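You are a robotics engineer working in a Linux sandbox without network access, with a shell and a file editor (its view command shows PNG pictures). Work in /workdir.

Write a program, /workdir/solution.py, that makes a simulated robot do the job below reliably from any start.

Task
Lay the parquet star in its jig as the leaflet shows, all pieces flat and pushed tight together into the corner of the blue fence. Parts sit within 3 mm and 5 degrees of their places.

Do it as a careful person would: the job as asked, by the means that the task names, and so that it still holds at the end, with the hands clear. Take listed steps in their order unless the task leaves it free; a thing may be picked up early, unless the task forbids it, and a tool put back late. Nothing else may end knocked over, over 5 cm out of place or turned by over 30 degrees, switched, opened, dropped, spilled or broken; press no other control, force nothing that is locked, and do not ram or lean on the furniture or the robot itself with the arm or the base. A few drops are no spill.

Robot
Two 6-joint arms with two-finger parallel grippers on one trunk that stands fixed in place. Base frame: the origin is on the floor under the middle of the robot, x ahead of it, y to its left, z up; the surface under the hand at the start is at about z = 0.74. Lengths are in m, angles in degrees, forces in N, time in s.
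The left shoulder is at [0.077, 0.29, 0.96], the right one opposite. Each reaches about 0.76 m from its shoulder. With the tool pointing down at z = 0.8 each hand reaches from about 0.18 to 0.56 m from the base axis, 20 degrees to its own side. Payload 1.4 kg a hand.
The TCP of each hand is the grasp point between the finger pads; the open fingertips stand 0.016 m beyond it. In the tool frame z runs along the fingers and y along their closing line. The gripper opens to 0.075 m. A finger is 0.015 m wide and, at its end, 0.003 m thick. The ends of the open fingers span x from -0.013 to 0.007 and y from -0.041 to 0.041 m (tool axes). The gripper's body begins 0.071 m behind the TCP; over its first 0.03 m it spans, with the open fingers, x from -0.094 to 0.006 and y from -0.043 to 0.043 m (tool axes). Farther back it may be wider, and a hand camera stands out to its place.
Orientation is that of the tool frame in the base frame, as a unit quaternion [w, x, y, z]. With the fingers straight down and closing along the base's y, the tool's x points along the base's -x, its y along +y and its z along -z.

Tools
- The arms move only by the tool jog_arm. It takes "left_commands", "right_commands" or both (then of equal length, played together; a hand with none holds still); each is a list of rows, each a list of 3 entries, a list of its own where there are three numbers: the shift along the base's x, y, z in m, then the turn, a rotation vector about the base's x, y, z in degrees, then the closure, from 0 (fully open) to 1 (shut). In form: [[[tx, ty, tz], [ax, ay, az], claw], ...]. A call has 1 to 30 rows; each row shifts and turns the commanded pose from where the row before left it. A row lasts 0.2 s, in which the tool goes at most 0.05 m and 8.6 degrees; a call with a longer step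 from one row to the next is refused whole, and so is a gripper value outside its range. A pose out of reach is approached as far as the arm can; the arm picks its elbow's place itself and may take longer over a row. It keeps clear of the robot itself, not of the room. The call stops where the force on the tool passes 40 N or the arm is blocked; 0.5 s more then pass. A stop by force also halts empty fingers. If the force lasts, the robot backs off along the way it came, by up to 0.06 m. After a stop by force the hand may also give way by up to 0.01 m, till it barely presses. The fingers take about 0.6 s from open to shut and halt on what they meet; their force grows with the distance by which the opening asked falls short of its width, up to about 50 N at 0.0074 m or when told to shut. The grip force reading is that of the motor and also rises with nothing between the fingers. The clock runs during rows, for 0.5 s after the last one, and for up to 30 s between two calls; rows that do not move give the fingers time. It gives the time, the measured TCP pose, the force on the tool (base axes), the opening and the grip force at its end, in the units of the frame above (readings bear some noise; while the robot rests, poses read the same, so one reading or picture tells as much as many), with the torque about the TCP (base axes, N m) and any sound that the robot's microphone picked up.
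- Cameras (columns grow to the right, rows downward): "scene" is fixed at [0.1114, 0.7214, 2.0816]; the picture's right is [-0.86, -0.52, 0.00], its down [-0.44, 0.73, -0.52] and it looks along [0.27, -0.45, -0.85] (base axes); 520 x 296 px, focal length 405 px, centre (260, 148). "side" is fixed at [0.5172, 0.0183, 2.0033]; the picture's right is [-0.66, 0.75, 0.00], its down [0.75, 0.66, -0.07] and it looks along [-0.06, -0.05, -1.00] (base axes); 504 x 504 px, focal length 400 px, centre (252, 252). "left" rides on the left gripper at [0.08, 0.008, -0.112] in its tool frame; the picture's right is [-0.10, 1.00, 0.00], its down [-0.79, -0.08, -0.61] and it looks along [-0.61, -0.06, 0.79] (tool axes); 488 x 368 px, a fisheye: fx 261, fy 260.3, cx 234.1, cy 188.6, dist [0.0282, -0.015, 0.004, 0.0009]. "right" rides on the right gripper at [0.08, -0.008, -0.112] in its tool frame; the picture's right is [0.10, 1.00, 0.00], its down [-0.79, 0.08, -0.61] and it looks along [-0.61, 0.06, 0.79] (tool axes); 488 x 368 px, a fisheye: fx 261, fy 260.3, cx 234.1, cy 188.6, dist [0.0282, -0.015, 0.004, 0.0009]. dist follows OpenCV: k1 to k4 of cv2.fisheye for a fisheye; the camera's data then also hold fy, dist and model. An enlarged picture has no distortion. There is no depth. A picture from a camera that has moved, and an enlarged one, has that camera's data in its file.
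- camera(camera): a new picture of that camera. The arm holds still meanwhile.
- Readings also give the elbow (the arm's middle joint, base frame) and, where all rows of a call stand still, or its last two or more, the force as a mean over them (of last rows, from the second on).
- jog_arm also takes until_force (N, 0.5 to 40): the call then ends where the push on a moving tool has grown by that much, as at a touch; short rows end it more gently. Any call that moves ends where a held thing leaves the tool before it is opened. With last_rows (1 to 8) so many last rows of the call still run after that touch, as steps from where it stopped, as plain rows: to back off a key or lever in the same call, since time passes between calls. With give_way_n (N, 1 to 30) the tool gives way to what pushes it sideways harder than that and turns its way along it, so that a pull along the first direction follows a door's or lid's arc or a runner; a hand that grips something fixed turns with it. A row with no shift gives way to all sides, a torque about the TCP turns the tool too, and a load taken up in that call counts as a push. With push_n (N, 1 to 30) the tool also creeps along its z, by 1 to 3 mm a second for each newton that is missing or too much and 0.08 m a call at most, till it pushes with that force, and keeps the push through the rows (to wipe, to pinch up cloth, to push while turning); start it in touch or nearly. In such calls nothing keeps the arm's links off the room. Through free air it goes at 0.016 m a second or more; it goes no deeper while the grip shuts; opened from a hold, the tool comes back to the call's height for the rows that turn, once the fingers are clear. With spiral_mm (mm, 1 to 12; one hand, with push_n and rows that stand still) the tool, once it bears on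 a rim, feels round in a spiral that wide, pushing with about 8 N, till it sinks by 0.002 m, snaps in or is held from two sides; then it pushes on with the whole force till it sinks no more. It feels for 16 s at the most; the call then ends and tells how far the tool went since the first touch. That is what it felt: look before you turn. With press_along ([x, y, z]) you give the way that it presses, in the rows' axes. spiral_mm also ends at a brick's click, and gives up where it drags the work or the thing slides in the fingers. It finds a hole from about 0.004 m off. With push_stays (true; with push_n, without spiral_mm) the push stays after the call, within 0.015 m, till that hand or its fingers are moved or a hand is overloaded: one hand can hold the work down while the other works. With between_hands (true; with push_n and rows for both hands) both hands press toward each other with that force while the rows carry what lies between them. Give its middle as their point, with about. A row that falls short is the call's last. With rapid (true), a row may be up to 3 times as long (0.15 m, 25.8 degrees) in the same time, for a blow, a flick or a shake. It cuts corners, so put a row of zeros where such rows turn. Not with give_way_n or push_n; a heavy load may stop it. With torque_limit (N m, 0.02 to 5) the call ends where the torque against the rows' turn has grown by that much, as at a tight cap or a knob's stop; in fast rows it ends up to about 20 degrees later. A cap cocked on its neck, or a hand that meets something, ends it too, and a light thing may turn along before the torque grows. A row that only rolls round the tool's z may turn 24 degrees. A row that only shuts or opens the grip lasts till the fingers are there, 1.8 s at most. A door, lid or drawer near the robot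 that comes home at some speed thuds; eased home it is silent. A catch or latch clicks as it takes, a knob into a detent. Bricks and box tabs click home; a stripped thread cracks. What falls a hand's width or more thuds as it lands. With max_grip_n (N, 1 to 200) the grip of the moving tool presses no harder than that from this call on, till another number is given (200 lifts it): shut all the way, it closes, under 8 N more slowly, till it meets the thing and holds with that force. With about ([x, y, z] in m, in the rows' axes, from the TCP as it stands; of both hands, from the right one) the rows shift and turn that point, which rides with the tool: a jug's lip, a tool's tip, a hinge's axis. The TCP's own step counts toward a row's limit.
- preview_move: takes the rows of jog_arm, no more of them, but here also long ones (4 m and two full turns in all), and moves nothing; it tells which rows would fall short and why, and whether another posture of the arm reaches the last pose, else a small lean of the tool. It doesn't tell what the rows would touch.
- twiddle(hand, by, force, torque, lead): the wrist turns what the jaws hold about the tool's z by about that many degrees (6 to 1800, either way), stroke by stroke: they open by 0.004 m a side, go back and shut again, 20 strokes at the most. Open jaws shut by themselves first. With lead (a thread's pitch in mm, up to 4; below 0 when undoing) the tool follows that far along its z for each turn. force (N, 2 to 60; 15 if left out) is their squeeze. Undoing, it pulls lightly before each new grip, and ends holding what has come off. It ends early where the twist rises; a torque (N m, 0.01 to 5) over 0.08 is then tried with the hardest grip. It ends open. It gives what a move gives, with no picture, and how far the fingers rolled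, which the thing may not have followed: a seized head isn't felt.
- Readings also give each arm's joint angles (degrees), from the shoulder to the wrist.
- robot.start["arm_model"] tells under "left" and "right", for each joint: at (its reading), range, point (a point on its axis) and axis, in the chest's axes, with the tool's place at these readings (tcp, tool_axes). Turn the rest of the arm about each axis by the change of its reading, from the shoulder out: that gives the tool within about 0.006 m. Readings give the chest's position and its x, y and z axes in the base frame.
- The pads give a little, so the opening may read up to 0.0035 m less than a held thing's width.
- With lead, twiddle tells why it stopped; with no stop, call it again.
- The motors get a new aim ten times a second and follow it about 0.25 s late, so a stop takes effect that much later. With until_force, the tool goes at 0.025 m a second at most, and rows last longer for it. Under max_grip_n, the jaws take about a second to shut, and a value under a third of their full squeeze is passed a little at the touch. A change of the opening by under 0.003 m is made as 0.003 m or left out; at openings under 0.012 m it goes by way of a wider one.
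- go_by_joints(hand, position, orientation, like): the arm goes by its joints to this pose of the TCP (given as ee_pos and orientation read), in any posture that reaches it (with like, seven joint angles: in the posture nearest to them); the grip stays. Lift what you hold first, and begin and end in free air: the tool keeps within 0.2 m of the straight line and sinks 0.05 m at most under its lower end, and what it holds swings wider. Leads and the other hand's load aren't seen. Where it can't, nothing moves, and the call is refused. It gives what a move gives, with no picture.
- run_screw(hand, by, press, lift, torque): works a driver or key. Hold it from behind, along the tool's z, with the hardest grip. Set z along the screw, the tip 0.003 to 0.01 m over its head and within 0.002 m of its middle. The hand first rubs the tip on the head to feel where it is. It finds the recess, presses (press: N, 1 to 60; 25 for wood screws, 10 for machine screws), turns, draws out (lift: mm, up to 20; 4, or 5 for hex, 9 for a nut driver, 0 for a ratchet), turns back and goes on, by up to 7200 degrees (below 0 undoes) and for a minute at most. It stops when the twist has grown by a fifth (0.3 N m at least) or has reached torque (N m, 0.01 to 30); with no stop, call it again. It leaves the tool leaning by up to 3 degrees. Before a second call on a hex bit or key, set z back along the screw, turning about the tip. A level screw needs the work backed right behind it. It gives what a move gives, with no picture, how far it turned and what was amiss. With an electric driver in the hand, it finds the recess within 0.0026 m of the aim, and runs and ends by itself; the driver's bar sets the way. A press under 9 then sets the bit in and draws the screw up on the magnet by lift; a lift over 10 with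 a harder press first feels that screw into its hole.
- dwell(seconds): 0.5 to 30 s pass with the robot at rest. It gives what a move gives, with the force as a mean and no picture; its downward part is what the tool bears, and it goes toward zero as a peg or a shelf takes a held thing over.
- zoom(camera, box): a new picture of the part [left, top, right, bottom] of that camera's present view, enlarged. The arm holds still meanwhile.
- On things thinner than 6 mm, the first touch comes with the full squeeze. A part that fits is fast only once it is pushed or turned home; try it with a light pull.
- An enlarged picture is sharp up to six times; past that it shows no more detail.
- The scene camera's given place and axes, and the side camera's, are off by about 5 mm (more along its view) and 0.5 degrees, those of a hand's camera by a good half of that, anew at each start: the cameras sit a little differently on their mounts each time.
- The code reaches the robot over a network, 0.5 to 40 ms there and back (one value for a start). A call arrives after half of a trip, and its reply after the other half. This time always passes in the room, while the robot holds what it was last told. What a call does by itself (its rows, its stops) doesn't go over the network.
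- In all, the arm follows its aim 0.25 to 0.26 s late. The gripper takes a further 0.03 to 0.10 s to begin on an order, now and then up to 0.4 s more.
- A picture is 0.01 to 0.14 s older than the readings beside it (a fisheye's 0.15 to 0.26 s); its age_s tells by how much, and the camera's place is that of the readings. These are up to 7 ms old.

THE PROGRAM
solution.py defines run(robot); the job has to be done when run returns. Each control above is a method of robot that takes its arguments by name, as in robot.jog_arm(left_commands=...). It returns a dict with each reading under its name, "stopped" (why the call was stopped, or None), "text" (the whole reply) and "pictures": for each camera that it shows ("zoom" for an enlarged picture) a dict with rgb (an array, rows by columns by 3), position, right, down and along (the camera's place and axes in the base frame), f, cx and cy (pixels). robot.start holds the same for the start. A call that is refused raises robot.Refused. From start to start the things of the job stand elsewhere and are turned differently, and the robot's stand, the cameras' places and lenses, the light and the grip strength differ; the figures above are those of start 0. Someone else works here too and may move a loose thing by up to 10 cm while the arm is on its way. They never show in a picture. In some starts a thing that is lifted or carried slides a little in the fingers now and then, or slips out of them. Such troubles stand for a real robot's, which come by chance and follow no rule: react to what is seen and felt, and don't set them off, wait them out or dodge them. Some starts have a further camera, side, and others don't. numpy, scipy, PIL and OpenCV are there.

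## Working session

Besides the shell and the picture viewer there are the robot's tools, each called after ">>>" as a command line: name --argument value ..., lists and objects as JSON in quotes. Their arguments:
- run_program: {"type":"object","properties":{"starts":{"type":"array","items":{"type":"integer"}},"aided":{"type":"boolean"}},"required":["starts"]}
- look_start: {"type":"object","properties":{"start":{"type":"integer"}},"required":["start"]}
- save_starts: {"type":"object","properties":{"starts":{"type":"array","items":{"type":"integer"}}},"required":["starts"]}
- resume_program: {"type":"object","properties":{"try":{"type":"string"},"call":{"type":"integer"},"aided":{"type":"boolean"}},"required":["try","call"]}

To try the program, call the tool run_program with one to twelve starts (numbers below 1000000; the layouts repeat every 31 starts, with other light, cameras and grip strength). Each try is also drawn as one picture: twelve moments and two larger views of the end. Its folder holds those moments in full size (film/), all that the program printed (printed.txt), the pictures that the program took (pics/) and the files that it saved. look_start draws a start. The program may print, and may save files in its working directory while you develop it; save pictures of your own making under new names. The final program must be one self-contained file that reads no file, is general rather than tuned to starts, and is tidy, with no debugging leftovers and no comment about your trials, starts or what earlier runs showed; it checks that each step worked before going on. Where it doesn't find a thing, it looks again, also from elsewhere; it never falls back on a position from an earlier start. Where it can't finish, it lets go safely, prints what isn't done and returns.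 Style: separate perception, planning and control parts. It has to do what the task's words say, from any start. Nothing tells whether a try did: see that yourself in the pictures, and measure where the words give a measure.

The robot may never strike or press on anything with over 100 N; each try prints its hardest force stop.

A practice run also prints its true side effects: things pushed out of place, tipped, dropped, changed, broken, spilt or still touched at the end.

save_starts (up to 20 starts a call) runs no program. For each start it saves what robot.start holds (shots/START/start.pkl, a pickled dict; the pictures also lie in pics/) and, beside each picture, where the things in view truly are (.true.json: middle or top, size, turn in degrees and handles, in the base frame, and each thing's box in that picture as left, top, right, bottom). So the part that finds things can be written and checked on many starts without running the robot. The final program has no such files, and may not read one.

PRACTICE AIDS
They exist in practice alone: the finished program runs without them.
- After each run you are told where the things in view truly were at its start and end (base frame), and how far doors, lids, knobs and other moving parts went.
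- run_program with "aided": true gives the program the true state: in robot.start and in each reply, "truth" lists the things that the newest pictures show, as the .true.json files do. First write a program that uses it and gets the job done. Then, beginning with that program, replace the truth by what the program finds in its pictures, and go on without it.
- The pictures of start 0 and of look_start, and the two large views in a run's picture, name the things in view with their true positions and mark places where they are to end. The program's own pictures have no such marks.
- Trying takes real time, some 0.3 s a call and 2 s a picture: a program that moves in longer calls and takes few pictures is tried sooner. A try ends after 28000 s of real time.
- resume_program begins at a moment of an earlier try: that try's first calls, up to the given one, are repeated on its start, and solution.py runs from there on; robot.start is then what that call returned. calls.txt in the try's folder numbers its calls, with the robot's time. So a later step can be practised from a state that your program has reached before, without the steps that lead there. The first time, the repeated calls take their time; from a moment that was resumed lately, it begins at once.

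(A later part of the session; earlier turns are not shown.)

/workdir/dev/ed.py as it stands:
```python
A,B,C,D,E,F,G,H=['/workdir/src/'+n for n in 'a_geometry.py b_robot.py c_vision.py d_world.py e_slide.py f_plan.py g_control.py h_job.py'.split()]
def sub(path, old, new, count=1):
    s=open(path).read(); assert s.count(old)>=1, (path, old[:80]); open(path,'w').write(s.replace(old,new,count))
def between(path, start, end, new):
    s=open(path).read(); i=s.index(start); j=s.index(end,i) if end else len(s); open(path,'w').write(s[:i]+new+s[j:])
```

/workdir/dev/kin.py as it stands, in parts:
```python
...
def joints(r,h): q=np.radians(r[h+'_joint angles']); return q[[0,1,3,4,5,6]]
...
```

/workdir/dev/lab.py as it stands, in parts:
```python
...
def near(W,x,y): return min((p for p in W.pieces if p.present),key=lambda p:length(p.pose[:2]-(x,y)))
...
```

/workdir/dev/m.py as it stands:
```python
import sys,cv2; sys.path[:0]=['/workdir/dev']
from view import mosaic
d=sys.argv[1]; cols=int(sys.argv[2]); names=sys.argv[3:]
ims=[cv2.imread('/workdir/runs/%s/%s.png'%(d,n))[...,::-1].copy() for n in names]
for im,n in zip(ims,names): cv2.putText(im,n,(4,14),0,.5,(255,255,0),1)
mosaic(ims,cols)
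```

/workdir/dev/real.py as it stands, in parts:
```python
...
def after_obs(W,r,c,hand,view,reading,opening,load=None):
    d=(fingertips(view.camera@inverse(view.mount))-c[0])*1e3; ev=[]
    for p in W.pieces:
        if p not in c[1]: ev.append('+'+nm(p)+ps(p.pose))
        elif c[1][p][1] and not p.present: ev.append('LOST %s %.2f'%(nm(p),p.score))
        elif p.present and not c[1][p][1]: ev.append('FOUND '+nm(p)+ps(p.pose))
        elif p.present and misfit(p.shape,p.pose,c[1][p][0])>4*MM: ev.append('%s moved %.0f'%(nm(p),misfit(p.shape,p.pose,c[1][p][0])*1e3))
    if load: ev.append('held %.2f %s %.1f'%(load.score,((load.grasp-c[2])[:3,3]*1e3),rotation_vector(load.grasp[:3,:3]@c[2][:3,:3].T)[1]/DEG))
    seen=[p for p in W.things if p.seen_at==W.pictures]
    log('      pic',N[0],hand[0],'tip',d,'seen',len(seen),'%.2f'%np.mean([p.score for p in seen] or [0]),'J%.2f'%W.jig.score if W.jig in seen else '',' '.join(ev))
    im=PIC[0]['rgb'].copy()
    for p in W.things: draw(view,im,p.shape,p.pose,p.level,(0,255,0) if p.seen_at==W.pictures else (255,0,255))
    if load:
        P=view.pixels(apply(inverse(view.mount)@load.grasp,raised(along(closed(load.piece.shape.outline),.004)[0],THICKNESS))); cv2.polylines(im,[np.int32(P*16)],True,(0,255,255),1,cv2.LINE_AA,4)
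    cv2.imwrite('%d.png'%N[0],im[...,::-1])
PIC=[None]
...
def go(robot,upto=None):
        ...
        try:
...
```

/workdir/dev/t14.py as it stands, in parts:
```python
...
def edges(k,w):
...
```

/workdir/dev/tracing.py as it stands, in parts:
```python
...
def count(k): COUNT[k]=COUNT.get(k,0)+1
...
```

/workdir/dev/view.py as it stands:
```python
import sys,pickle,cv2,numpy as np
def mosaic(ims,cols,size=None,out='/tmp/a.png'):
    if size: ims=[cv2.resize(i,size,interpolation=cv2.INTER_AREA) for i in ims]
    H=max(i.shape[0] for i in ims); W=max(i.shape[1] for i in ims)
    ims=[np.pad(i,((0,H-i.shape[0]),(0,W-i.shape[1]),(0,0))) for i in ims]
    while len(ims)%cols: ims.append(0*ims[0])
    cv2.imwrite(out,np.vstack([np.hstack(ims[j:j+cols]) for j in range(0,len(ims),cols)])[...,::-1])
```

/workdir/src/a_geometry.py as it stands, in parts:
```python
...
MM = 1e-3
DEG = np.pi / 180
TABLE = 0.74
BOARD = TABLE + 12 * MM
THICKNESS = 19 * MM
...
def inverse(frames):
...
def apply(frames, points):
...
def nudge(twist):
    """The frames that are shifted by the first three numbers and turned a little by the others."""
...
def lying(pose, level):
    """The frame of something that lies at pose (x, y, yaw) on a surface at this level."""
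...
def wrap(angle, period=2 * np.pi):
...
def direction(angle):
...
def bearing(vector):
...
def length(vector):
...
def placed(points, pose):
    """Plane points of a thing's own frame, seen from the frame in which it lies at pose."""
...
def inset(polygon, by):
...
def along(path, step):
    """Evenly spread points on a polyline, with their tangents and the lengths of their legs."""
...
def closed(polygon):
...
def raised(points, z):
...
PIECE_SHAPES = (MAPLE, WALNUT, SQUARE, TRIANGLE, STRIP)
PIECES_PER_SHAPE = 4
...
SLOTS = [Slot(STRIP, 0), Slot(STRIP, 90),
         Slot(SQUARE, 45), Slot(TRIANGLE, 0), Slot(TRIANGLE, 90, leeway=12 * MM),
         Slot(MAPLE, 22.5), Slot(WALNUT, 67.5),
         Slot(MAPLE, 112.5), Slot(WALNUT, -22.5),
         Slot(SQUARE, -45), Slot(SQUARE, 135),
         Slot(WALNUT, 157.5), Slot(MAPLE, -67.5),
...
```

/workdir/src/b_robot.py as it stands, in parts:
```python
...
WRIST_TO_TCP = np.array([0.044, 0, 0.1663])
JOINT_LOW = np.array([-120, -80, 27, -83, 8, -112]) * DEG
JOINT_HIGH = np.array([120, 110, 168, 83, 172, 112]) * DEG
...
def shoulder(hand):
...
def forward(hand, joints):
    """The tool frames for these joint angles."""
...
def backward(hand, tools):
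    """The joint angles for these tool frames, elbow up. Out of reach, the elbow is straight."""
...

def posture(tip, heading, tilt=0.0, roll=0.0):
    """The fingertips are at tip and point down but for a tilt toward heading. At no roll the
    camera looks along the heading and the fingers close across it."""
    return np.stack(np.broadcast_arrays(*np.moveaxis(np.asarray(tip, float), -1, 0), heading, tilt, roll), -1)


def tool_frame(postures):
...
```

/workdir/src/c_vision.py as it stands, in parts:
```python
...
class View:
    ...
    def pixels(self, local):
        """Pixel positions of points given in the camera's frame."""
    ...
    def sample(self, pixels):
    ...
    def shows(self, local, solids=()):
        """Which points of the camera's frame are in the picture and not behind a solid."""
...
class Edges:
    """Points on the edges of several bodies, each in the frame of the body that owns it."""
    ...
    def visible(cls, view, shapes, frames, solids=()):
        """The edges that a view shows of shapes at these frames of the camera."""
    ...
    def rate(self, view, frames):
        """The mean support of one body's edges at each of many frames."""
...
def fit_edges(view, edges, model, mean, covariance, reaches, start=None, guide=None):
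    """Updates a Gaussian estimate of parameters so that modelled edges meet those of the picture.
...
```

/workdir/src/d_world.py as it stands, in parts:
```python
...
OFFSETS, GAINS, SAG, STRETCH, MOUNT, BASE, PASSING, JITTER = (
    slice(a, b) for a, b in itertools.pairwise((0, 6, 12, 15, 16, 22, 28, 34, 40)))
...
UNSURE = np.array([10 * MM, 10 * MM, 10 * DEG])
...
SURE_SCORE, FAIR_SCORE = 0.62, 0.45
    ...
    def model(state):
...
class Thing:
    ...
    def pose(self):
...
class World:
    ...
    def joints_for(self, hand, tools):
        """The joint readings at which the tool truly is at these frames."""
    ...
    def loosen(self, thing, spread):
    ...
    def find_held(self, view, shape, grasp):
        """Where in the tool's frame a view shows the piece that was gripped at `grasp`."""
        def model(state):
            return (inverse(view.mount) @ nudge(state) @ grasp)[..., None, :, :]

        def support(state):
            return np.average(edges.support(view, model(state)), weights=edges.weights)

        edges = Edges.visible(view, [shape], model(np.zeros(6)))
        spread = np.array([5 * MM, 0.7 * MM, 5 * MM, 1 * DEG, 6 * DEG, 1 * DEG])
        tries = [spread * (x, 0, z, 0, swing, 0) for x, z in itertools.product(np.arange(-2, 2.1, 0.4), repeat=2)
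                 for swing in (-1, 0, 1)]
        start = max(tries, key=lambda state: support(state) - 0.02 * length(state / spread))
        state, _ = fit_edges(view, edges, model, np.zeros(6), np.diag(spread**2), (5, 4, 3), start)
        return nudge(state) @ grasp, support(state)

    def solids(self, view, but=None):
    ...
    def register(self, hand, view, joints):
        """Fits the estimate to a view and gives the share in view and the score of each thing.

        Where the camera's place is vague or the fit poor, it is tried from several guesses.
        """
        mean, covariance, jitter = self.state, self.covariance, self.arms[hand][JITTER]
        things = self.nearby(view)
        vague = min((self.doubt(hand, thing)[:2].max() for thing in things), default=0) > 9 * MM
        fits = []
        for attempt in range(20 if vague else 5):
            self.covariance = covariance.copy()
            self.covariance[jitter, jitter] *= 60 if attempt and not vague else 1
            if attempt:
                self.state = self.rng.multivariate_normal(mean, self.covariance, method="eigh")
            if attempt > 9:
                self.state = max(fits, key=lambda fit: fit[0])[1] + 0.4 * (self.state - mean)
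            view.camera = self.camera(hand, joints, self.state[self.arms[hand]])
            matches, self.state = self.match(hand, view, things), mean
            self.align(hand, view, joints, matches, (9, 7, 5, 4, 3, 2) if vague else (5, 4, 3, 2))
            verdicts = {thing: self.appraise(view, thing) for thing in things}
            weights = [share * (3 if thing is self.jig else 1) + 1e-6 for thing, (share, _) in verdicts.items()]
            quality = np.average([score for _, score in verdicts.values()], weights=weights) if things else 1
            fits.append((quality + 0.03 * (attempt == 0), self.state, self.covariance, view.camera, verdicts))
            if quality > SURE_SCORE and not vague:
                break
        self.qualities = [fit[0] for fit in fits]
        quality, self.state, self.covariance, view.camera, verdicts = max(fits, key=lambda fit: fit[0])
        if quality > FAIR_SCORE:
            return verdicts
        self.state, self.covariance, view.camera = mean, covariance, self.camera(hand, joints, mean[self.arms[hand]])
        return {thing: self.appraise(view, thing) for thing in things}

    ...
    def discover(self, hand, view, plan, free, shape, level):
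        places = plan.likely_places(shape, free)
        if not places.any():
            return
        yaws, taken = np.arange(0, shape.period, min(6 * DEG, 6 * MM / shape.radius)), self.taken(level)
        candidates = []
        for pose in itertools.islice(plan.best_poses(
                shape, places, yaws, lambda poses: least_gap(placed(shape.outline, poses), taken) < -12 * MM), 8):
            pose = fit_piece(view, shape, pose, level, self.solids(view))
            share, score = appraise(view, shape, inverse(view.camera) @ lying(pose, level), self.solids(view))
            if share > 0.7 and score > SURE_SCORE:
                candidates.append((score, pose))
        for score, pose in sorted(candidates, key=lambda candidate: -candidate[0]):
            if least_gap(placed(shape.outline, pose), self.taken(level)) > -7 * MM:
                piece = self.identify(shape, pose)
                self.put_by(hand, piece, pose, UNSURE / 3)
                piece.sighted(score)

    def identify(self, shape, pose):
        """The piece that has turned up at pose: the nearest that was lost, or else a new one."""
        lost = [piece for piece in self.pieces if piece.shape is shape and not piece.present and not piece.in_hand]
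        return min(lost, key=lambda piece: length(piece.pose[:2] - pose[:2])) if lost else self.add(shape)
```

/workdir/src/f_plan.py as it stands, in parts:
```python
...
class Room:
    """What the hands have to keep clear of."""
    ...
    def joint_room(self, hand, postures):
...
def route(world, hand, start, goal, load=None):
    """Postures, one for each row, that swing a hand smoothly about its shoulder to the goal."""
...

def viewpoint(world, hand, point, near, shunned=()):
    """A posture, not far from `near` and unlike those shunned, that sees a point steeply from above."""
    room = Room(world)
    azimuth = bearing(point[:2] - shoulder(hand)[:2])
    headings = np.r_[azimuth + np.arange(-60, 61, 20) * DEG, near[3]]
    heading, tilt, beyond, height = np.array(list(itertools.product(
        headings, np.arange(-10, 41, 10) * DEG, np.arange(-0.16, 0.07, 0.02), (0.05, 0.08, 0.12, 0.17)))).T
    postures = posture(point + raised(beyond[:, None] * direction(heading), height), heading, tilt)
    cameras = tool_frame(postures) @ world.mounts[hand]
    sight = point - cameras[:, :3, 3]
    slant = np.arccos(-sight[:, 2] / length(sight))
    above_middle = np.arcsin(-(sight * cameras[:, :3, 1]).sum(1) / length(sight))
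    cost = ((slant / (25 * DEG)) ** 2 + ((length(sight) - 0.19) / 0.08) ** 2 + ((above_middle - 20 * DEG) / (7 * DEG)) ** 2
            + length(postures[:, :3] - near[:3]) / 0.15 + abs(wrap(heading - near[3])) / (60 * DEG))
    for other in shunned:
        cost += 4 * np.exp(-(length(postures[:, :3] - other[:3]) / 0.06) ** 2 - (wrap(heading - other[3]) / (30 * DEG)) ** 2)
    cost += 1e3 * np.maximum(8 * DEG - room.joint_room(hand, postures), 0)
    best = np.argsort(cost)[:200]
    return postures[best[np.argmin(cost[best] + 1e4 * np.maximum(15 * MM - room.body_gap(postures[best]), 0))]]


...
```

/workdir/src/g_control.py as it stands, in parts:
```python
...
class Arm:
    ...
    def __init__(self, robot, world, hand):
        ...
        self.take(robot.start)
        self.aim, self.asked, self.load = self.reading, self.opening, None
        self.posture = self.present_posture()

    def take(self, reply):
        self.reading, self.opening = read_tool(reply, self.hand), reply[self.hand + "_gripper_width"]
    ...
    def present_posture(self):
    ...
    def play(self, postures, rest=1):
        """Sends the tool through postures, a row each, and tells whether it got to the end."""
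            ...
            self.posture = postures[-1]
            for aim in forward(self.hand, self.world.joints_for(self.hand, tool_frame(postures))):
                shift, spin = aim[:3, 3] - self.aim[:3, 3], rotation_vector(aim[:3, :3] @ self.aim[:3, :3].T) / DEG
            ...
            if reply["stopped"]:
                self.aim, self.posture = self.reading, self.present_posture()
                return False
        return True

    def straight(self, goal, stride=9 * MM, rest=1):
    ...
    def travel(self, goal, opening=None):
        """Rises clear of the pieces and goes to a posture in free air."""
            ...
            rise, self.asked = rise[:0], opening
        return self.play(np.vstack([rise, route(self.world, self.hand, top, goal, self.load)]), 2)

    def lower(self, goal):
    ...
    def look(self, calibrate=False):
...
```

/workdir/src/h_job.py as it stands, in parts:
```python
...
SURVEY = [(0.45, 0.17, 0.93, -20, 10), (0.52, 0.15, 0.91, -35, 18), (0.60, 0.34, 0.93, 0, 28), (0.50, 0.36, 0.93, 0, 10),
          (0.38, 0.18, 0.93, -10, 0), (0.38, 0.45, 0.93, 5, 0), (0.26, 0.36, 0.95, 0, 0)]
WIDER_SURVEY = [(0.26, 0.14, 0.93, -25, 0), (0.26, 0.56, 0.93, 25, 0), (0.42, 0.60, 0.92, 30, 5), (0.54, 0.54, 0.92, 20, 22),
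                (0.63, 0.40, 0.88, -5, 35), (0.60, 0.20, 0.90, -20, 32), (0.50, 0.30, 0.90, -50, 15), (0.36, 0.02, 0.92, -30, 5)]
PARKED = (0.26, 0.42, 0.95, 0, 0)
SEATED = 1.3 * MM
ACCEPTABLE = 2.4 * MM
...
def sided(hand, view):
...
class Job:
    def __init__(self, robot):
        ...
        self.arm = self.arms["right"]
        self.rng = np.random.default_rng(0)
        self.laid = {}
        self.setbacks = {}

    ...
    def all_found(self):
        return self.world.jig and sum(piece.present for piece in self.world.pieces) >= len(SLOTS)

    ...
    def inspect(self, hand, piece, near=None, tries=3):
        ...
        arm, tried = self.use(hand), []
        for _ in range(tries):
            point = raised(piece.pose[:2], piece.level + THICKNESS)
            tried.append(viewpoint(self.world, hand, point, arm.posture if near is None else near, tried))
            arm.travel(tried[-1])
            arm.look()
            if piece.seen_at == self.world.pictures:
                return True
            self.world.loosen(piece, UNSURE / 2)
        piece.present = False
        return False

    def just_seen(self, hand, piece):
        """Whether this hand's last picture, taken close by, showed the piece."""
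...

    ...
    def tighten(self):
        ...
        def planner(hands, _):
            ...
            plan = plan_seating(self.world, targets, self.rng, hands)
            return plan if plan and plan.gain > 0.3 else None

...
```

>>> run_program --starts '[56]'

```text
start 56: the program ran to its end; ended at 96 s after 62 calls; force stops 5, the hardest at 40 N; side effects: none; picture: runs/018_start56/film.png
truly, at the start (base frame, m): maple diamond middle [0.312, 0.198, 0.749], turned -114.0 degrees; walnut diamond middle [0.28, -0.256, 0.749], turned 142.0 degrees; maple diamond middle [0.424, 0.477, 0.749], turned 111.0 degrees; walnut diamond middle [0.386, -0.28, 0.749], turned -87.0 degrees; maple diamond middle [0.358, -0.406, 0.749], turned -161.0 degrees; walnut diamond middle [0.326, 0.338, 0.749], turned -20.0 degrees; maple diamond middle [0.552, -0.547, 0.749], turned 11.0 degrees; walnut diamond middle [0.772, 0.271, 0.749], turned 66.0 degrees; oak square middle [0.413, 0.157, 0.749], turned 87.0 degrees; cherry triangle middle [0.441, 0.308, 0.749], turned -103.0 degrees; ash border strip middle [0.548, 0.235, 0.749], turned -78.0 degrees; oak square middle [0.706, -0.35, 0.749], turned 170.0 degrees; cherry triangle middle [0.471, -0.459, 0.749], turned -177.0 degrees; ash border strip middle [0.578, -0.369, 0.749], turned -89.0 degrees; oak square middle [0.311, 0.46, 0.749], turned -87.0 degrees; cherry triangle middle [0.651, 0.433, 0.749], turned -137.0 degrees
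truly, at the end (base frame, m): maple diamond middle [0.312, 0.198, 0.749], turned -114.0 degrees; walnut diamond middle [0.28, -0.256, 0.749], turned 142.0 degrees; maple diamond middle [0.424, 0.477, 0.749], turned 111.0 degrees; walnut diamond middle [0.386, -0.28, 0.749], turned -87.0 degrees; maple diamond middle [0.358, -0.406, 0.749], turned -161.0 degrees; walnut diamond middle [0.326, 0.338, 0.749], turned -20.0 degrees; maple diamond middle [0.552, -0.547, 0.749], turned 11.0 degrees; walnut diamond middle [0.772, 0.271, 0.749], turned 66.0 degrees; oak square middle [0.413, 0.157, 0.749], turned 87.0 degrees; cherry triangle middle [0.441, 0.308, 0.749], turned -103.0 degrees; ash border strip middle [0.537, 0.231, 0.749], turned -72.0 degrees; oak square middle [0.706, -0.35, 0.749], turned 170.0 degrees; cherry triangle middle [0.471, -0.459, 0.749], turned -177.0 degrees; ash border strip middle [0.578, -0.369, 0.749], turned -89.0 degrees; oak square middle [0.311, 0.46, 0.749], turned -87.0 degrees; cherry triangle middle [0.651, 0.433, 0.749], turned -137.0 degrees
DONE {} cpu 14 max err 0.0
```

```bash
cd /workdir; sed 's/np.float64//g' runs/018_start56/log.txt | cut -c1-210 | grep -v "^ *[0-9]* \[" | tail -38
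```

```text
  31 POSE (0.3, 0.4, 0.9, 0, 0) joints [-20.2, 8.1, 0.0, 110.5, 57.7, 90.4, -14.9] mine [-20.15   8.1  110.53  57.75  90.42 -14.77] lag [ 0.13 -0.73 -0.01] t 47.3
  32       pic 11 l tip [ 0.42 -0.18  0.03] seen 7 0.87 J0.79 
  34 POSE (0.54, 0.3, 0.92, 0, 5) joints [-0.7, 61.0, 0.0, 21.5, 76.2, 90.1, 3.6] mine [-0.76 61.72 20.11 76.96 90.06  3.55] lag [39.83 -0.21 -0.86] t 52.3
  36       pic 12 l tip [ 0.52 -0.04  0.33] seen 2 0.68  t1 moved 118 r2 moved 95 LOST r3 0.93
  37    STOPPED stopped in row 3 (left hand): the force on the tool passed its limit at 40 N (the readings are from after the stop); the commanded pose is now the measured one
  37 POSE (0.54, 0.3, 0.92, 0, 5) joints [-0.7, 62.4, 0.0, 26.1, 73.8, 90.1, 3.8] mine [-0.72 62.25 26.38 73.64 90.15  3.9 ] lag [0. 0. 0.] t 54.9
  38       pic 13 l tip [-8.41  1.91 -0.57] seen 4 0.86 J0.89 FOUND r3(623,249,-91) +t10(639,432,-139)
  40 POSE (0.3, 0.4, 0.9, 0, 0) joints [-20.3, 7.2, 0.0, 110.3, 57.9, 90.1, -14.9] mine [-20.32   7.26 110.33  57.91  90.14 -14.93] lag [ 2.36 -0.87  4.48] t 60.2
  42       pic 14 l tip [ 0.76  0.   -0.  ] seen 3 0.70  m6 moved 320 w8 moved 41 s9 moved 41
  42 POSE (0.3, 0.4, 0.9, 0, 0) joints [-20.3, 7.2, 0.0, 110.7, 57.9, 90.1, -14.9] mine [-20.34   7.19 110.7   57.88  90.09 -14.95] lag [ 1.48 -1.46  3.45] t 62.0
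  44       pic 15 l tip [ 0.13 -1.02  0.31] seen 5 0.88 J0.77 w8 moved 42 LOST s9 0.64
  47    STOPPED stopped in row 22 (left hand): the arm was blocked; the commanded pose is now the measured one
  47 POSE (0.68, 0.33, 0.85, 0, 30) joints [-4.1, 73.1, 0.0, 18.5, 53.5, 88.7, 1.6] mine [-4.1  72.77 19.33 53.01 88.73  1.58] lag [0. 0. 0.] t 69.4
  48       pic 16 l tip [0.47 1.18 0.28] seen 0 0.00  LOST t1 0.68 LOST r2 0.69 LOST r3 0.89 LOST t10 0.82
  49 POSE (0.68, 0.33, 0.85, 0, 30) joints [-4.1, 74.0, 0.0, 27.0, 54.1, 89.3, 1.5] mine [-4.08 73.76 27.57 53.72 89.31  1.48] lag [-36.09   0.94 -56.49] t 72.5
  50       pic 17 l tip [-3.34  2.11 -4.11] seen 3 0.81  FOUND r3(626,249,-90) FOUND t10(644,431,-138)
  52 POSE (0.5, 0.3, 0.85, 0, 30) joints [-0.9, 28.6, 0.0, 108.6, 18.2, 90.1, 4.5] mine [ -0.95  28.58 108.64  18.18  90.05   4.43] lag [-32.6   -0.85 -53.35] t 76.7
  54       pic 18 l tip [ 0.69 -0.32  0.47] seen 0 0.00  LOST t7 0.89
  54 POSE (0.5, 0.3, 0.85, 0, 30) joints [-0.9, 28.6, 0.0, 108.9, 18.2, 90.1, 4.5] mine [ -0.96  28.58 108.89  18.29  90.04   4.42] lag [-34.11  -1.14 -54.11] t 78.6
  55       pic 19 l tip [-1.08 -0.2   0.31] seen 6 0.86 J0.83 FOUND r2(535,226,-80) r3 moved 8 FOUND t7(423,304,-105)
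  57 POSE (0.62, 0.33, 0.83, 0, 12) joints [-4.2, 78.5, 0.0, 19.8, 72.6, 90.1, 1.7] mine [-4.16 78.86 19.04 73.03 90.15  1.69] lag [-53.01  -0.93 -53.51] t 82.5
  58       pic 20 l tip [ 0.55 -0.51 -0.4 ] seen 0 0.00  LOST r2 0.93 LOST r3 0.93
  59    STOPPED stopped in row 3 (left hand): the force on the tool passed its limit at 40 N (the readings are from after the stop); the commanded pose is now the measured one
  59 POSE (0.62, 0.33, 0.83, 0, 12) joints [-4.0, 76.9, 0.0, 29.5, 70.3, 90.5, 1.7] mine [-4.02 76.52 30.3  69.84 90.51  1.7 ] lag [0. 0. 0.] t 85.6
  60       pic 21 l tip [ 0.01 -0.01 -0.01] seen 0 0.00  
  62    STOPPED stopped in row 4 (left hand): the force on the tool passed its limit at 40 N (the readings are from after the stop); the commanded pose is now the measured one
  62 POSE (0.5, 0.3, 0.85, 0, 30) joints [-3.9, 77.3, 0.0, 25.7, 73.0, 90.6, 1.7] mine [-3.93 76.99 26.3  72.69 90.49  1.67] lag [0. 0. 0.] t 88.3
  62       pic 22 l tip [ 0. -0. -0.] seen 0 0.00  
  63 POSE (0.5, 0.3, 0.85, 0, 30) joints [-3.9, 77.1, 0.0, 25.9, 72.9, 90.6, 1.7] mine [-3.92 76.9  26.37 72.6  90.5   1.8 ] lag [ 0.41 -0.2   0.47] t 89.7
  64       pic 23 l tip [ 0. -0. -0.] seen 1 0.63  FOUND r2(535,223,-73)
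  64    STOPPED stopped in row 3 (left hand): the force on the tool passed its limit at 40 N (the readings are from after the stop); the commanded pose is now the measured one
  64 POSE (0.75, 0.33, 0.81, 0, 45) joints [-3.9, 77.0, 0.0, 26.3, 73.3, 90.6, 1.7] mine [-3.84 76.87 26.57 73.11 90.63  1.77] lag [0. 0. 0.] t 92.2
  65       pic 24 l tip [-2.29  0.65 -7.89] seen 1 0.68  
  66 POSE (0.75, 0.33, 0.81, 0, 45) joints [-3.9, 76.7, 0.0, 26.3, 73.3, 90.6, 1.7] mine [-3.85 77.12 25.61 73.7  90.62  1.75] lag [-0.24  0.26 -0.08] t 93.6
  67       pic 25 l tip [-0.66  0.03 -0.64] seen 1 0.67  
  67 DONE {} cpu 14
  67 
  68    STOPPED stopped in row 4 (left hand): the force on the tool passed its limit at 40 N (the readings are from after the stop); the commanded pose is now the measured one
```

```bash
cd /workdir/dev; python - <<'EOF'
from ed import *
sub(B,'[-120, -80, 27, -83, 8, -112]','[-120, -80, 30, -83, 8, -112]')
sub(B,'''def posture(tip''','''def within_limits(joints):
    """The nearest joint angles in range; an arm that is too straight is drawn in along itself."""
    fold = np.maximum(JOINT_LOW[2] - joints[..., 2:3], 0)
    return np.clip(joints + fold * (0, -0.5, 1, -0.5, 0, 0), JOINT_LOW, JOINT_HIGH)


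def posture(tip''')
# control
sub(G,'forward(self.hand, self.world.joints_for(self.hand, tool_frame(postures))):','forward(self.hand, within_limits(self.world.joints_for(self.hand, tool_frame(postures)))):')
sub(G,'''                self.aim, self.posture = self.reading, self.present_posture()
                return False
        return True
''','''                self.recover()
                return False
        return True

    def recover(self):
        """After a stop the robot aims at where the tool has come to rest."""
        self.take(self.robot.dwell(seconds=1))
        self.aim, self.posture, self.aim_known = self.reading, self.present_posture(), False
''')
sub(G,'''        self.posture = self.present_posture()

    def take''','''        self.posture, self.aim_known = self.present_posture(), True

    def take''')
sub(G,'''        return self.play(np.vstack([rise, route(self.world, self.hand, top, goal, self.load)]), 2)
''','''        if not self.play(np.vstack([rise, route(self.world, self.hand, top, goal, self.load)]), 2):
            return False
        astray = length(self.reading[:3, 3] - self.aim[:3, 3])
        if astray > (9 * MM if self.aim_known else 3 * MM):
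            self.aim = self.reading
            self.straight(self.posture, rest=2)
        self.aim_known = True
        return True
''')
# perception
sub(D,'''        mean, covariance, jitter = self.state, self.covariance, self.arms[hand][JITTER]''','''        mean, covariance, fleeting = self.state, self.covariance, self.arms[hand][np.r_[PASSING, JITTER]]''')
sub(D,'''            self.covariance[jitter, jitter] *= 60 if attempt and not vague else 1
''','''            self.covariance[fleeting, fleeting] *= 25 if attempt and not vague else 1
''')
sub(D,'''        self.qualities = [fit[0] for fit in fits]
''','''        self.qualities = [fit[0] for fit in fits]
        self.surprised = max(fits, key=lambda fit: fit[0]) is not fits[0]
''')
sub(D,"self.rng = np.random.default_rng(0)\n","self.rng, self.surprised = np.random.default_rng(0), False\n")
sub(D,'''            if share > 0.7 and score > SURE_SCORE:
                candidates''','''            if share > 0.7 and score > SURE_SCORE and (level == BOARD or self.on_table(view, shape, pose)):
                candidates''')
sub(D,'''    def identify(self''','''    def on_table(self, view, shape, pose):
        """Whether the ground that shows round a pose is mostly the table's."""
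        ring = view.local(raised(placed(along(closed(inset(shape.outline, -12 * MM)), 8 * MM)[0], pose), TABLE))
        ring = ring[view.shows(ring, self.solids(view) + [shape.planes @ inverse(lying(pose, TABLE)) @ view.camera])]
        if len(ring) < 8:
            return True
        colours = view.sample(view.pixels(ring))
        return np.mean((colours[:, 0] > -0.55) & (length(colours[:, 1:]) < 0.35)) > 0.62

    def identify(self''')
between(D,'        def support(state):\n            return np.average(edges.support','        return nudge(state) @ grasp','''        edges = Edges.visible(view, [shape], model(np.zeros(6)))
        spread = np.array([5 * MM, 0.7 * MM, 5 * MM, 1 * DEG, 6 * DEG, 1 * DEG])
        tries = np.array([(x, 0, z, 0, swing, 0) for x, z in itertools.product(np.arange(-2, 2.1, 0.4), repeat=2)
                          for swing in (-1, 0, 1)])
        start = spread * tries[np.argmax(edges.rate(view, model(spread * tries)[:, 0]) - 0.02 * length(tries))]
        state, _ = fit_edges(view, edges, model, np.zeros(6), np.diag(spread**2), (5, 4, 3), start)
''')
sub(D,'return nudge(state) @ grasp, support(state)','return nudge(state) @ grasp, edges.rate(view, model(state))[0]')
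# viewpoint
between(F,'def viewpoint(','    for other in shunned','''def viewpoint(world, hand, piece, near, shunned=()):
    """A posture, not far from `near` and unlike those shunned, that sees a piece steeply from above."""
    room = Room(world)
    points = raised(np.vstack([piece.pose[:2], piece.outline]), piece.level + THICKNESS)
    azimuth = bearing(piece.pose[:2] - shoulder(hand)[:2])
    headings = np.r_[azimuth + np.arange(-60, 61, 20) * DEG, near[3]]
    heading, tilt, beyond, height = np.array(list(itertools.product(
        headings, np.arange(-10, 41, 10) * DEG, np.arange(-0.16, 0.09, 0.02), (0.05, 0.08, 0.12, 0.17)))).T
    postures = posture(points[0] + raised(beyond[:, None] * direction(heading), height), heading, tilt)
    cameras = tool_frame(postures) @ world.mounts[hand]
    sight, local = points[0] - cameras[:, :3, 3], apply(inverse(cameras), points)
    slant = np.arccos(-sight[:, 2] / length(sight))
    aside, above = np.moveaxis(np.arcsin(local[..., :2] / length(local)[..., None]) * (1, -1) / DEG, -1, 0)
    cut_off = np.maximum(np.maximum(abs(above - 22) - 14, abs(aside) - 44), 0)
    cost = ((slant / (25 * DEG)) ** 2 + ((length(sight) - 0.19) / 0.08) ** 2 + ((above[:, 0] - 20) / 7) ** 2
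            + np.minimum(cut_off / 5, 1.5).sum(1)
            + length(postures[:, :3] - near[:3]) / 0.15 + abs(wrap(heading - near[3])) / (60 * DEG))
''')
# job
sub(H,'(0.42, 0.60, 0.92, 30, 5), (0.54, 0.54, 0.92, 20, 22)','(0.40, 0.57, 0.91, 25, 10), (0.53, 0.52, 0.90, 20, 24)')
sub(H,'''        return self.world.jig and sum(piece.present for piece in self.world.pieces) >= len(SLOTS)''','''        found = [piece.shape for piece in self.world.pieces if piece.present]
        return all(found.count(shape) >= PIECES_PER_SHAPE for shape in PIECE_SHAPES)''')
between(H,'        for _ in range(tries):\n            point','    def just_seen','''        for _ in range(tries):
            tried.append(viewpoint(self.world, hand, piece, arm.posture if near is None else near, tried))
            arm.travel(tried[-1])
            arm.look()
            if piece.seen_at < self.world.pictures:
                self.world.loosen(piece, UNSURE / 2)
            elif not self.world.surprised:
                break
        piece.present = piece.seen_at > self.world.pictures - len(tried)
        return piece.present

''')
sub(H,'SEATED = 1.3 * MM','SEATED = 1.6 * MM'); sub(H,'plan.gain > 0.3','plan.gain > 0.6')
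EOF
python - <<'EOF'
import sys; sys.path[:0]=['/workdir/src']
from h_job import *
np.set_printoptions(suppress=True,precision=0)
for v in SURVEY+WIDER_SURVEY+[PARKED]: j=backward('left',tool_frame(sided('left',v))); print(v,j/DEG,round(joint_room(j)/DEG))
EOF
sed -i 's/        if len(W.qualities)>1: line.append.*/        if len(W.qualities)>1 and i not in (1,8): line.append("%d:Q%.2f"%(i,max(W.qualities)))/' sv.py; python sv.py
```

```text
(0.45, 0.17, 0.93, -20, 10) [18. 31. 71. 67. 90. -1.] 16
(0.52, 0.15, 0.91, -35, 18) [ 18.  42.  59.  61.  85. -17.] 22
(0.6, 0.34, 0.93, 0, 28) [-5. 46. 50. 56. 88. -4.] 20
(0.5, 0.36, 0.93, 0, 10) [-8. 41. 56. 73. 89. -7.] 10
(0.38, 0.18, 0.93, -10, 0) [19. 25. 81. 73. 90.  9.] 10
(0.38, 0.45, 0.93, 5, 0) [-23.  28.  78.  75.  90. -18.] 8
(0.26, 0.36, 0.95, 0, 0) [-14.  -4. 112.  72.  90. -14.] 11
(0.26, 0.14, 0.93, -25, 0) [ 37.   6. 106.  68.  90.  12.] 15
(0.26, 0.56, 0.93, 25, 0) [-49.  21.  87.  72.  90. -24.] 11
(0.4, 0.57, 0.91, 25, 10) [-38.  38.  66.  67.  88. -13.] 16
(0.53, 0.52, 0.9, 20, 24) [-25.  44.  60.  53.  88.  -5.] 30
(0.63, 0.4, 0.88, -5, 35) [-12.  49.  58.  39.  80. -14.] 28
(0.6, 0.2, 0.9, -20, 32) [ 9. 43. 63. 42. 84. -9.] 33
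(0.5, 0.3, 0.9, -50, 15) [ -0.  35.  72.  63.  78. -49.] 20
(0.36, 0.02, 0.92, -30, 5) [42. 37. 65. 73. 91. 12.] 10
(0.26, 0.42, 0.95, 0, 0) [-26.   0. 108.  72.  90. -26.] 11
017_start33 full at 13 counts [4, 4, 4, 4, 4] missing [] cpu 17 8:~t5:19 25:Q0.84
017_start41 full at 13 counts [4, 4, 4, 4, 4] missing [] cpu 18 25:J15 25:Q0.89 26:J14
017_start46 full at 12 counts [4, 4, 4, 4, 4] missing [] cpu 17 
017_start48 full at 12 counts [4, 4, 4, 4, 4] missing [] cpu 18 
017_start50 full at 13 counts [4, 4, 4, 4, 4] missing [] cpu 18 2:~w0:15 2:~s3:19 2:~r4:18
017_start53 full at 14 counts [4, 4, 4, 4, 4] missing [] cpu 18 
017_start54 full at 14 counts [4, 4, 4, 4, 5] missing [] cpu 18 
017_start56 full at 13 counts [4, 4, 4, 4, 4] missing [] cpu 18 3:~w4:16 8:~t1:18 8:~r2:19 8:~r3:17 8:~w4:23 25:J26 25:Q0.84 26:J17
017_start60 full at 13 counts [4, 4, 4, 4, 4] missing [] cpu 17 
017_start58 full at 12 counts [4, 4, 4, 4, 4] missing [] cpu 18 18:J25 18:Q0.82 19:J27
```

```bash
cd /workdir; df -h . | tail -1; du -sh runs; cat > solution.py <<'EOF'
import sys; sys.path[:0]=['/workdir/dev','/workdir/src']
import real
def run(robot): real.go(robot)
EOF
sed -i "s/cv2.imwrite('%d.png'%N\[0\],im\[...,::-1\])/cv2.imwrite('%d.jpg'%N[0],im[...,::-1],[cv2.IMWRITE_JPEG_QUALITY,92])/" dev/real.py; sed -i "s#cv2.imread('/workdir/runs/%s/%s.png'%(d,n))#cv2.imread('/workdir/runs/%s/%s.%s'%(d,n,'jpg' if n.isdigit() else 'png'))#" dev/m.py
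```

```text
/dev/vda        252G  2.6G   79G   4% /
988M	runs
```

>>> run_program --starts '[62,64,65,67,71,73]'

```text
start 62: the program ran to its end; ended at 1131 s after 451 calls; force stops 0; side effects: none; picture: runs/019_start62/film.png
truly, at the start (base frame, m): maple diamond middle [0.348, 0.192, 0.749], turned -89.0 degrees; walnut diamond middle [0.294, -0.284, 0.749], turned -91.0 degrees; maple diamond middle [0.3, -0.109, 0.749], turned -67.0 degrees; walnut diamond middle [0.452, -0.273, 0.749], turned -81.0 degrees; maple diamond middle [0.326, -0.421, 0.749], turned -84.0 degrees; walnut diamond middle [0.294, 0.362, 0.749], turned -44.0 degrees; maple diamond middle [0.39, -0.42, 0.749], turned -92.0 degrees; walnut diamond middle [0.405, 0.343, 0.749], turned -89.0 degrees; oak square middle [0.423, 0.159, 0.749], turned -91.0 degrees; cherry triangle middle [0.48, 0.324, 0.749], turned 0.0 degrees; ash border strip middle [0.551, 0.271, 0.749], turned -90.0 degrees; oak square middle [0.571, -0.252, 0.749], turned -137.0 degrees; cherry triangle middle [0.477, -0.382, 0.749], turned -25.0 degrees; ash border strip middle [0.562, -0.43, 0.749], turned 91.0 degrees; oak square middle [0.467, 0.24, 0.749], turned -103.0 degrees; cherry triangle middle [0.509, 0.457, 0.749], turned -157.0 degrees
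truly, at the end (base frame, m): maple diamond middle [0.45, -0.003, 0.761], turned -69.0 degrees; walnut diamond middle [0.294, -0.284, 0.749], turned -91.0 degrees; maple diamond middle [0.3, -0.109, 0.749], turned -67.0 degrees; walnut diamond middle [0.518, -0.068, 0.761], turned 158.0 degrees; maple diamond middle [0.326, -0.421, 0.749], turned -84.0 degrees; walnut diamond middle [0.294, 0.362, 0.749], turned -44.0 degrees; maple diamond middle [0.518, -0.03, 0.761], turned 23.0 degrees; walnut diamond middle [0.49, -0.003, 0.761], turned -113.0 degrees; oak square middle [0.423, 0.159, 0.749], turned -91.0 degrees; cherry triangle middle [0.48, 0.324, 0.749], turned 0.0 degrees; ash border strip middle [0.471, 0.058, 0.761], turned -180.0 degrees; oak square middle [0.537, -0.115, 0.761], turned -180.0 degrees; cherry triangle middle [0.545, -0.049, 0.761], turned 90.0 degrees; ash border strip middle [0.578, -0.05, 0.761], turned 90.0 degrees; oak square middle [0.467, 0.24, 0.749], turned -103.0 degrees; cherry triangle middle [0.472, 0.025, 0.761], turned -180.0 degrees
UNFINISHED piece 10 of 20 (oak square) could not be laid {'carry': 10, 'push': 34, 'fetch': 16} cpu 150 max err 2.5

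start 64: the program ran to its end; ended at 1893 s after 773 calls; force stops 0; side effects: none; picture: runs/019_start64/film.png
truly, at the start (base frame, m): maple diamond middle [0.322, 0.235, 0.749], turned -94.0 degrees; walnut diamond middle [0.303, -0.312, 0.749], turned -85.0 degrees; maple diamond middle [0.302, -0.038, 0.749], turned 116.0 degrees; walnut diamond middle [0.394, -0.263, 0.749], turned -72.0 degrees; maple diamond middle [0.317, -0.453, 0.749], turned -97.0 degrees; walnut diamond middle [0.404, 0.508, 0.749], turned 60.0 degrees; maple diamond middle [0.407, -0.394, 0.749], turned -78.0 degrees; walnut diamond middle [0.38, 0.357, 0.749], turned -71.0 degrees; oak square middle [0.465, 0.187, 0.749], turned -109.0 degrees; cherry triangle middle [0.774, 0.312, 0.749], turned -56.0 degrees; ash border strip middle [0.552, 0.319, 0.749], turned -90.0 degrees; oak square middle [0.486, -0.218, 0.749], turned -96.0 degrees; cherry triangle middle [0.694, -0.406, 0.749], turned -39.0 degrees; ash border strip middle [0.572, -0.299, 0.749], turned -93.0 degrees; oak square middle [0.477, 0.312, 0.749], turned -35.0 degrees; cherry triangle middle [0.284, 0.389, 0.749], turned -174.0 degrees
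truly, at the end (base frame, m): maple diamond middle [0.518, 0.021, 0.761], turned -158.0 degrees; walnut diamond middle [0.518, -0.018, 0.761], turned -23.0 degrees; maple diamond middle [0.422, -0.018, 0.761], turned -159.0 degrees; walnut diamond middle [0.45, -0.044, 0.761], turned -114.0 degrees; maple diamond middle [0.489, -0.047, 0.761], turned -68.0 degrees; walnut diamond middle [0.49, 0.047, 0.761], turned -114.0 degrees; maple diamond middle [0.451, 0.048, 0.761], turned -68.0 degrees; walnut diamond middle [0.422, 0.021, 0.761], turned -22.0 degrees; oak square middle [0.404, 0.067, 0.761], turned 90.0 degrees; cherry triangle middle [0.774, 0.312, 0.749], turned -56.0 degrees; ash border strip middle [0.578, 0.001, 0.761], turned 90.0 degrees; oak square middle [0.536, -0.064, 0.761], turned 180.0 degrees; cherry triangle middle [0.545, 0.001, 0.761], turned 90.0 degrees; ash border strip middle [0.471, 0.108, 0.761], turned 180.0 degrees; oak square middle [0.537, 0.067, 0.761], turned -90.0 degrees; cherry triangle middle [0.468, -0.073, 0.761], turned 0.0 degrees
UNFINISHED piece 17 of 20 (cherry triangle) could not be laid {'carry': 32, 'push': 46, 'fetch': 3, 'search': 1} cpu 218 max err 2.8

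start 65: the program ran to its end; ended at 2142 s after 857 calls; force stops 0; side effects: none; picture: runs/019_start65/film.png
truly, at the start (base frame, m): maple diamond middle [0.354, 0.179, 0.749], turned -61.0 degrees; walnut diamond middle [0.332, -0.187, 0.749], turned -89.0 degrees; maple diamond middle [0.44, 0.185, 0.749], turned -92.0 degrees; walnut diamond middle [0.418, -0.242, 0.749], turned -65.0 degrees; maple diamond middle [0.388, -0.366, 0.749], turned -105.0 degrees; walnut diamond middle [0.334, 0.041, 0.749], turned 64.0 degrees; maple diamond middle [0.371, -0.475, 0.749], turned -7.0 degrees; walnut diamond middle [0.372, 0.328, 0.749], turned -171.0 degrees; oak square middle [0.515, 0.165, 0.749], turned -82.0 degrees; cherry triangle middle [0.368, 0.476, 0.749], turned 9.0 degrees; ash border strip middle [0.625, 0.276, 0.749], turned -89.0 degrees; oak square middle [0.511, -0.26, 0.749], turned -35.0 degrees; cherry triangle middle [0.484, -0.591, 0.749], turned -79.0 degrees; ash border strip middle [0.591, -0.363, 0.749], turned -92.0 degrees; oak square middle [0.516, 0.284, 0.749], turned -127.0 degrees; cherry triangle middle [0.468, 0.447, 0.749], turned -103.0 degrees
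truly, at the end (base frame, m): maple diamond middle [0.54, -0.099, 0.761], turned -67.0 degrees; walnut diamond middle [0.54, -0.002, 0.761], turned -113.0 degrees; maple diamond middle [0.473, -0.068, 0.761], turned -158.0 degrees; walnut diamond middle [0.474, -0.029, 0.761], turned -23.0 degrees; maple diamond middle [0.501, -0.002, 0.761], turned -68.0 degrees; walnut diamond middle [0.568, -0.069, 0.761], turned -23.0 degrees; maple diamond middle [0.567, -0.029, 0.761], turned 22.0 degrees; walnut diamond middle [0.501, -0.096, 0.761], turned 68.0 degrees; oak square middle [0.455, -0.116, 0.761], turned -89.0 degrees; cherry triangle middle [0.445, -0.049, 0.761], turned -90.0 degrees; ash border strip middle [0.521, 0.058, 0.761], turned 180.0 degrees; oak square middle [0.587, 0.017, 0.761], turned 0.0 degrees; cherry triangle middle [0.595, -0.049, 0.761], turned 90.0 degrees; ash border strip middle [0.628, -0.049, 0.761], turned 90.0 degrees; oak square middle [0.453, 0.017, 0.761], turned -90.0 degrees; cherry triangle middle [0.519, -0.126, 0.761], turned 0.0 degrees
DONE {'carry': 25, 'push': 62, 'fetch': 5, 'search': 1} cpu 246 max err 2.3

start 67: the program ran to its end; ended at 1656 s after 679 calls; force stops 0; side effects: none; picture: runs/019_start67/film.png
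truly, at the start (base frame, m): maple diamond middle [0.416, 0.21, 0.749], turned -92.0 degrees; walnut diamond middle [0.389, -0.393, 0.749], turned 56.0 degrees; maple diamond middle [0.496, 0.174, 0.749], turned -101.0 degrees; walnut diamond middle [0.462, -0.246, 0.749], turned 3.0 degrees; maple diamond middle [0.404, -0.536, 0.749], turned -96.0 degrees; walnut diamond middle [0.384, 0.406, 0.749], turned -61.0 degrees; maple diamond middle [0.485, -0.39, 0.749], turned -101.0 degrees; walnut diamond middle [0.503, 0.333, 0.749], turned -67.0 degrees; oak square middle [0.578, 0.214, 0.749], turned 78.0 degrees; cherry triangle middle [0.467, 0.482, 0.749], turned -86.0 degrees; ash border strip middle [0.658, 0.245, 0.749], turned -89.0 degrees; oak square middle [0.587, -0.264, 0.749], turned -83.0 degrees; cherry triangle middle [0.486, -0.537, 0.749], turned -99.0 degrees; ash border strip middle [0.665, -0.355, 0.749], turned -90.0 degrees; oak square middle [0.397, 0.071, 0.749], turned -93.0 degrees; cherry triangle middle [0.646, 0.451, 0.749], turned 45.0 degrees
truly, at the end (base frame, m): maple diamond middle [0.55, -0.005, 0.761], turned -68.0 degrees; walnut diamond middle [0.591, -0.002, 0.761], turned 68.0 degrees; maple diamond middle [0.496, 0.174, 0.749], turned -101.0 degrees; walnut diamond middle [0.617, -0.07, 0.761], turned -21.0 degrees; maple diamond middle [0.617, -0.03, 0.761], turned 23.0 degrees; walnut diamond middle [0.384, 0.406, 0.749], turned -61.0 degrees; maple diamond middle [0.485, -0.39, 0.749], turned -101.0 degrees; walnut diamond middle [0.503, 0.333, 0.749], turned -67.0 degrees; oak square middle [0.637, -0.118, 0.761], turned 90.0 degrees; cherry triangle middle [0.645, -0.049, 0.761], turned 90.0 degrees; ash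 border strip middle [0.678, -0.049, 0.761], turned 90.0 degrees; oak square middle [0.561, -0.255, 0.749], turned -99.0 degrees; cherry triangle middle [0.486, -0.537, 0.749], turned -99.0 degrees; ash border strip middle [0.569, -0.35, 0.765], turned -83.0 degrees; oak square middle [0.637, 0.017, 0.761], turned -90.0 degrees; cherry triangle middle [0.646, 0.451, 0.749], turned 45.0 degrees
UNFINISHED piece 10 of 20 (oak square) could not be laid {'fetch': 28, 'push': 55, 'carry': 21} cpu 212 max err 9.7

start 71: the program ran to its end; ended at 1344 s after 592 calls; force stops 0; side effects: none; picture: runs/019_start71/film.png
truly, at the start (base frame, m): maple diamond middle [0.217, 0.041, 0.749], turned 65.0 degrees; walnut diamond middle [0.23, -0.316, 0.749], turned -93.0 degrees; maple diamond middle [0.429, 0.18, 0.749], turned -120.0 degrees; walnut diamond middle [0.398, -0.38, 0.749], turned -180.0 degrees; maple diamond middle [0.349, -0.474, 0.749], turned 33.0 degrees; walnut diamond middle [0.269, 0.375, 0.749], turned -2.0 degrees; maple diamond middle [0.439, -0.474, 0.749], turned 90.0 degrees; walnut diamond middle [0.348, 0.272, 0.749], turned -90.0 degrees; oak square middle [0.241, -0.062, 0.749], turned 175.0 degrees; cherry triangle middle [0.45, 0.281, 0.749], turned -164.0 degrees; ash border strip middle [0.527, 0.217, 0.749], turned -91.0 degrees; oak square middle [0.344, -0.302, 0.749], turned -100.0 degrees; cherry triangle middle [0.316, -0.61, 0.749], turned 128.0 degrees; ash border strip middle [0.507, -0.418, 0.749], turned -95.0 degrees; oak square middle [0.257, 0.21, 0.749], turned 59.0 degrees; cherry triangle middle [0.44, 0.378, 0.749], turned -47.0 degrees
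truly, at the end (base frame, m): maple diamond middle [0.466, -0.081, 0.761], turned 22.0 degrees; walnut diamond middle [0.23, -0.316, 0.749], turned -93.0 degrees; maple diamond middle [0.429, 0.18, 0.749], turned -120.0 degrees; walnut diamond middle [0.398, -0.38, 0.749], turned -180.0 degrees; maple diamond middle [0.349, -0.474, 0.749], turned 33.0 degrees; walnut diamond middle [0.269, 0.375, 0.749], turned -2.0 degrees; maple diamond middle [0.4, -0.053, 0.761], turned 112.0 degrees; walnut diamond middle [0.44, -0.052, 0.761], turned -113.0 degrees; oak square middle [0.241, -0.062, 0.749], turned 175.0 degrees; cherry triangle middle [0.493, -0.1, 0.761], turned 90.0 degrees; ash border strip middle [0.421, 0.008, 0.761], turned -180.0 degrees; oak square middle [0.342, -0.321, 0.749], turned -99.0 degrees; cherry triangle middle [0.419, -0.025, 0.761], turned 180.0 degrees; ash border strip middle [0.528, -0.1, 0.761], turned 90.0 degrees; oak square middle [0.487, -0.033, 0.761], turned 90.0 degrees; cherry triangle middle [0.44, 0.378, 0.749], turned -47.0 degrees
UNFINISHED piece 9 of 20 (walnut diamond) could not be laid {'search': 1, 'carry': 65, 'push': 11} cpu 112 max err 1.9

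start 73: the program ran to its end; ended at 1375 s after 569 calls; force stops 0; side effects: none; picture: runs/019_start73/film.png
truly, at the start (base frame, m): maple diamond middle [0.403, 0.166, 0.749], turned -154.0 degrees; walnut diamond middle [0.287, -0.291, 0.749], turned 100.0 degrees; maple diamond middle [0.289, 0.075, 0.749], turned -67.0 degrees; walnut diamond middle [0.29, -0.154, 0.749], turned -98.0 degrees; maple diamond middle [0.29, -0.414, 0.749], turned -95.0 degrees; walnut diamond middle [0.264, 0.353, 0.749], turned -129.0 degrees; maple diamond middle [0.393, -0.353, 0.749], turned -78.0 degrees; walnut diamond middle [0.43, 0.293, 0.749], turned -12.0 degrees; oak square middle [0.478, 0.421, 0.749], turned 139.0 degrees; cherry triangle middle [0.648, 0.343, 0.749], turned 163.0 degrees; ash border strip middle [0.564, 0.244, 0.749], turned -85.0 degrees; oak square middle [0.48, -0.254, 0.749], turned -98.0 degrees; cherry triangle middle [0.562, -0.526, 0.749], turned 171.0 degrees; ash border strip middle [0.564, -0.342, 0.749], turned -89.0 degrees; oak square middle [0.291, 0.193, 0.749], turned -162.0 degrees; cherry triangle middle [0.367, 0.451, 0.749], turned -59.0 degrees
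truly, at the end (base frame, m): maple diamond middle [0.452, -0.002, 0.761], turned 113.0 degrees; walnut diamond middle [0.423, -0.029, 0.761], turned -22.0 degrees; maple diamond middle [0.518, -0.03, 0.761], turned -157.0 degrees; walnut diamond middle [0.29, -0.154, 0.749], turned -98.0 degrees; maple diamond middle [0.29, -0.414, 0.749], turned -95.0 degrees; walnut diamond middle [0.491, -0.003, 0.761], turned 68.0 degrees; maple diamond middle [0.393, -0.353, 0.749], turned -78.0 degrees; walnut diamond middle [0.518, -0.069, 0.761], turned -22.0 degrees; oak square middle [0.406, 0.017, 0.761], turned 0.0 degrees; cherry triangle middle [0.648, 0.343, 0.749], turned 163.0 degrees; ash border strip middle [0.471, 0.058, 0.761], turned 180.0 degrees; oak square middle [0.537, -0.116, 0.761], turned 0.0 degrees; cherry triangle middle [0.562, -0.526, 0.749], turned 171.0 degrees; ash border strip middle [0.578, -0.051, 0.761], turned 90.0 degrees; oak square middle [0.284, 0.197, 0.749], turned -163.0 degrees; cherry triangle middle [0.472, 0.025, 0.761], turned 180.0 degrees
UNFINISHED piece 12 of 20 (walnut diamond) could not be laid {'carry': 12, 'push': 41, 'fetch': 20, 'search': 1} cpu 179 max err 2.2
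```

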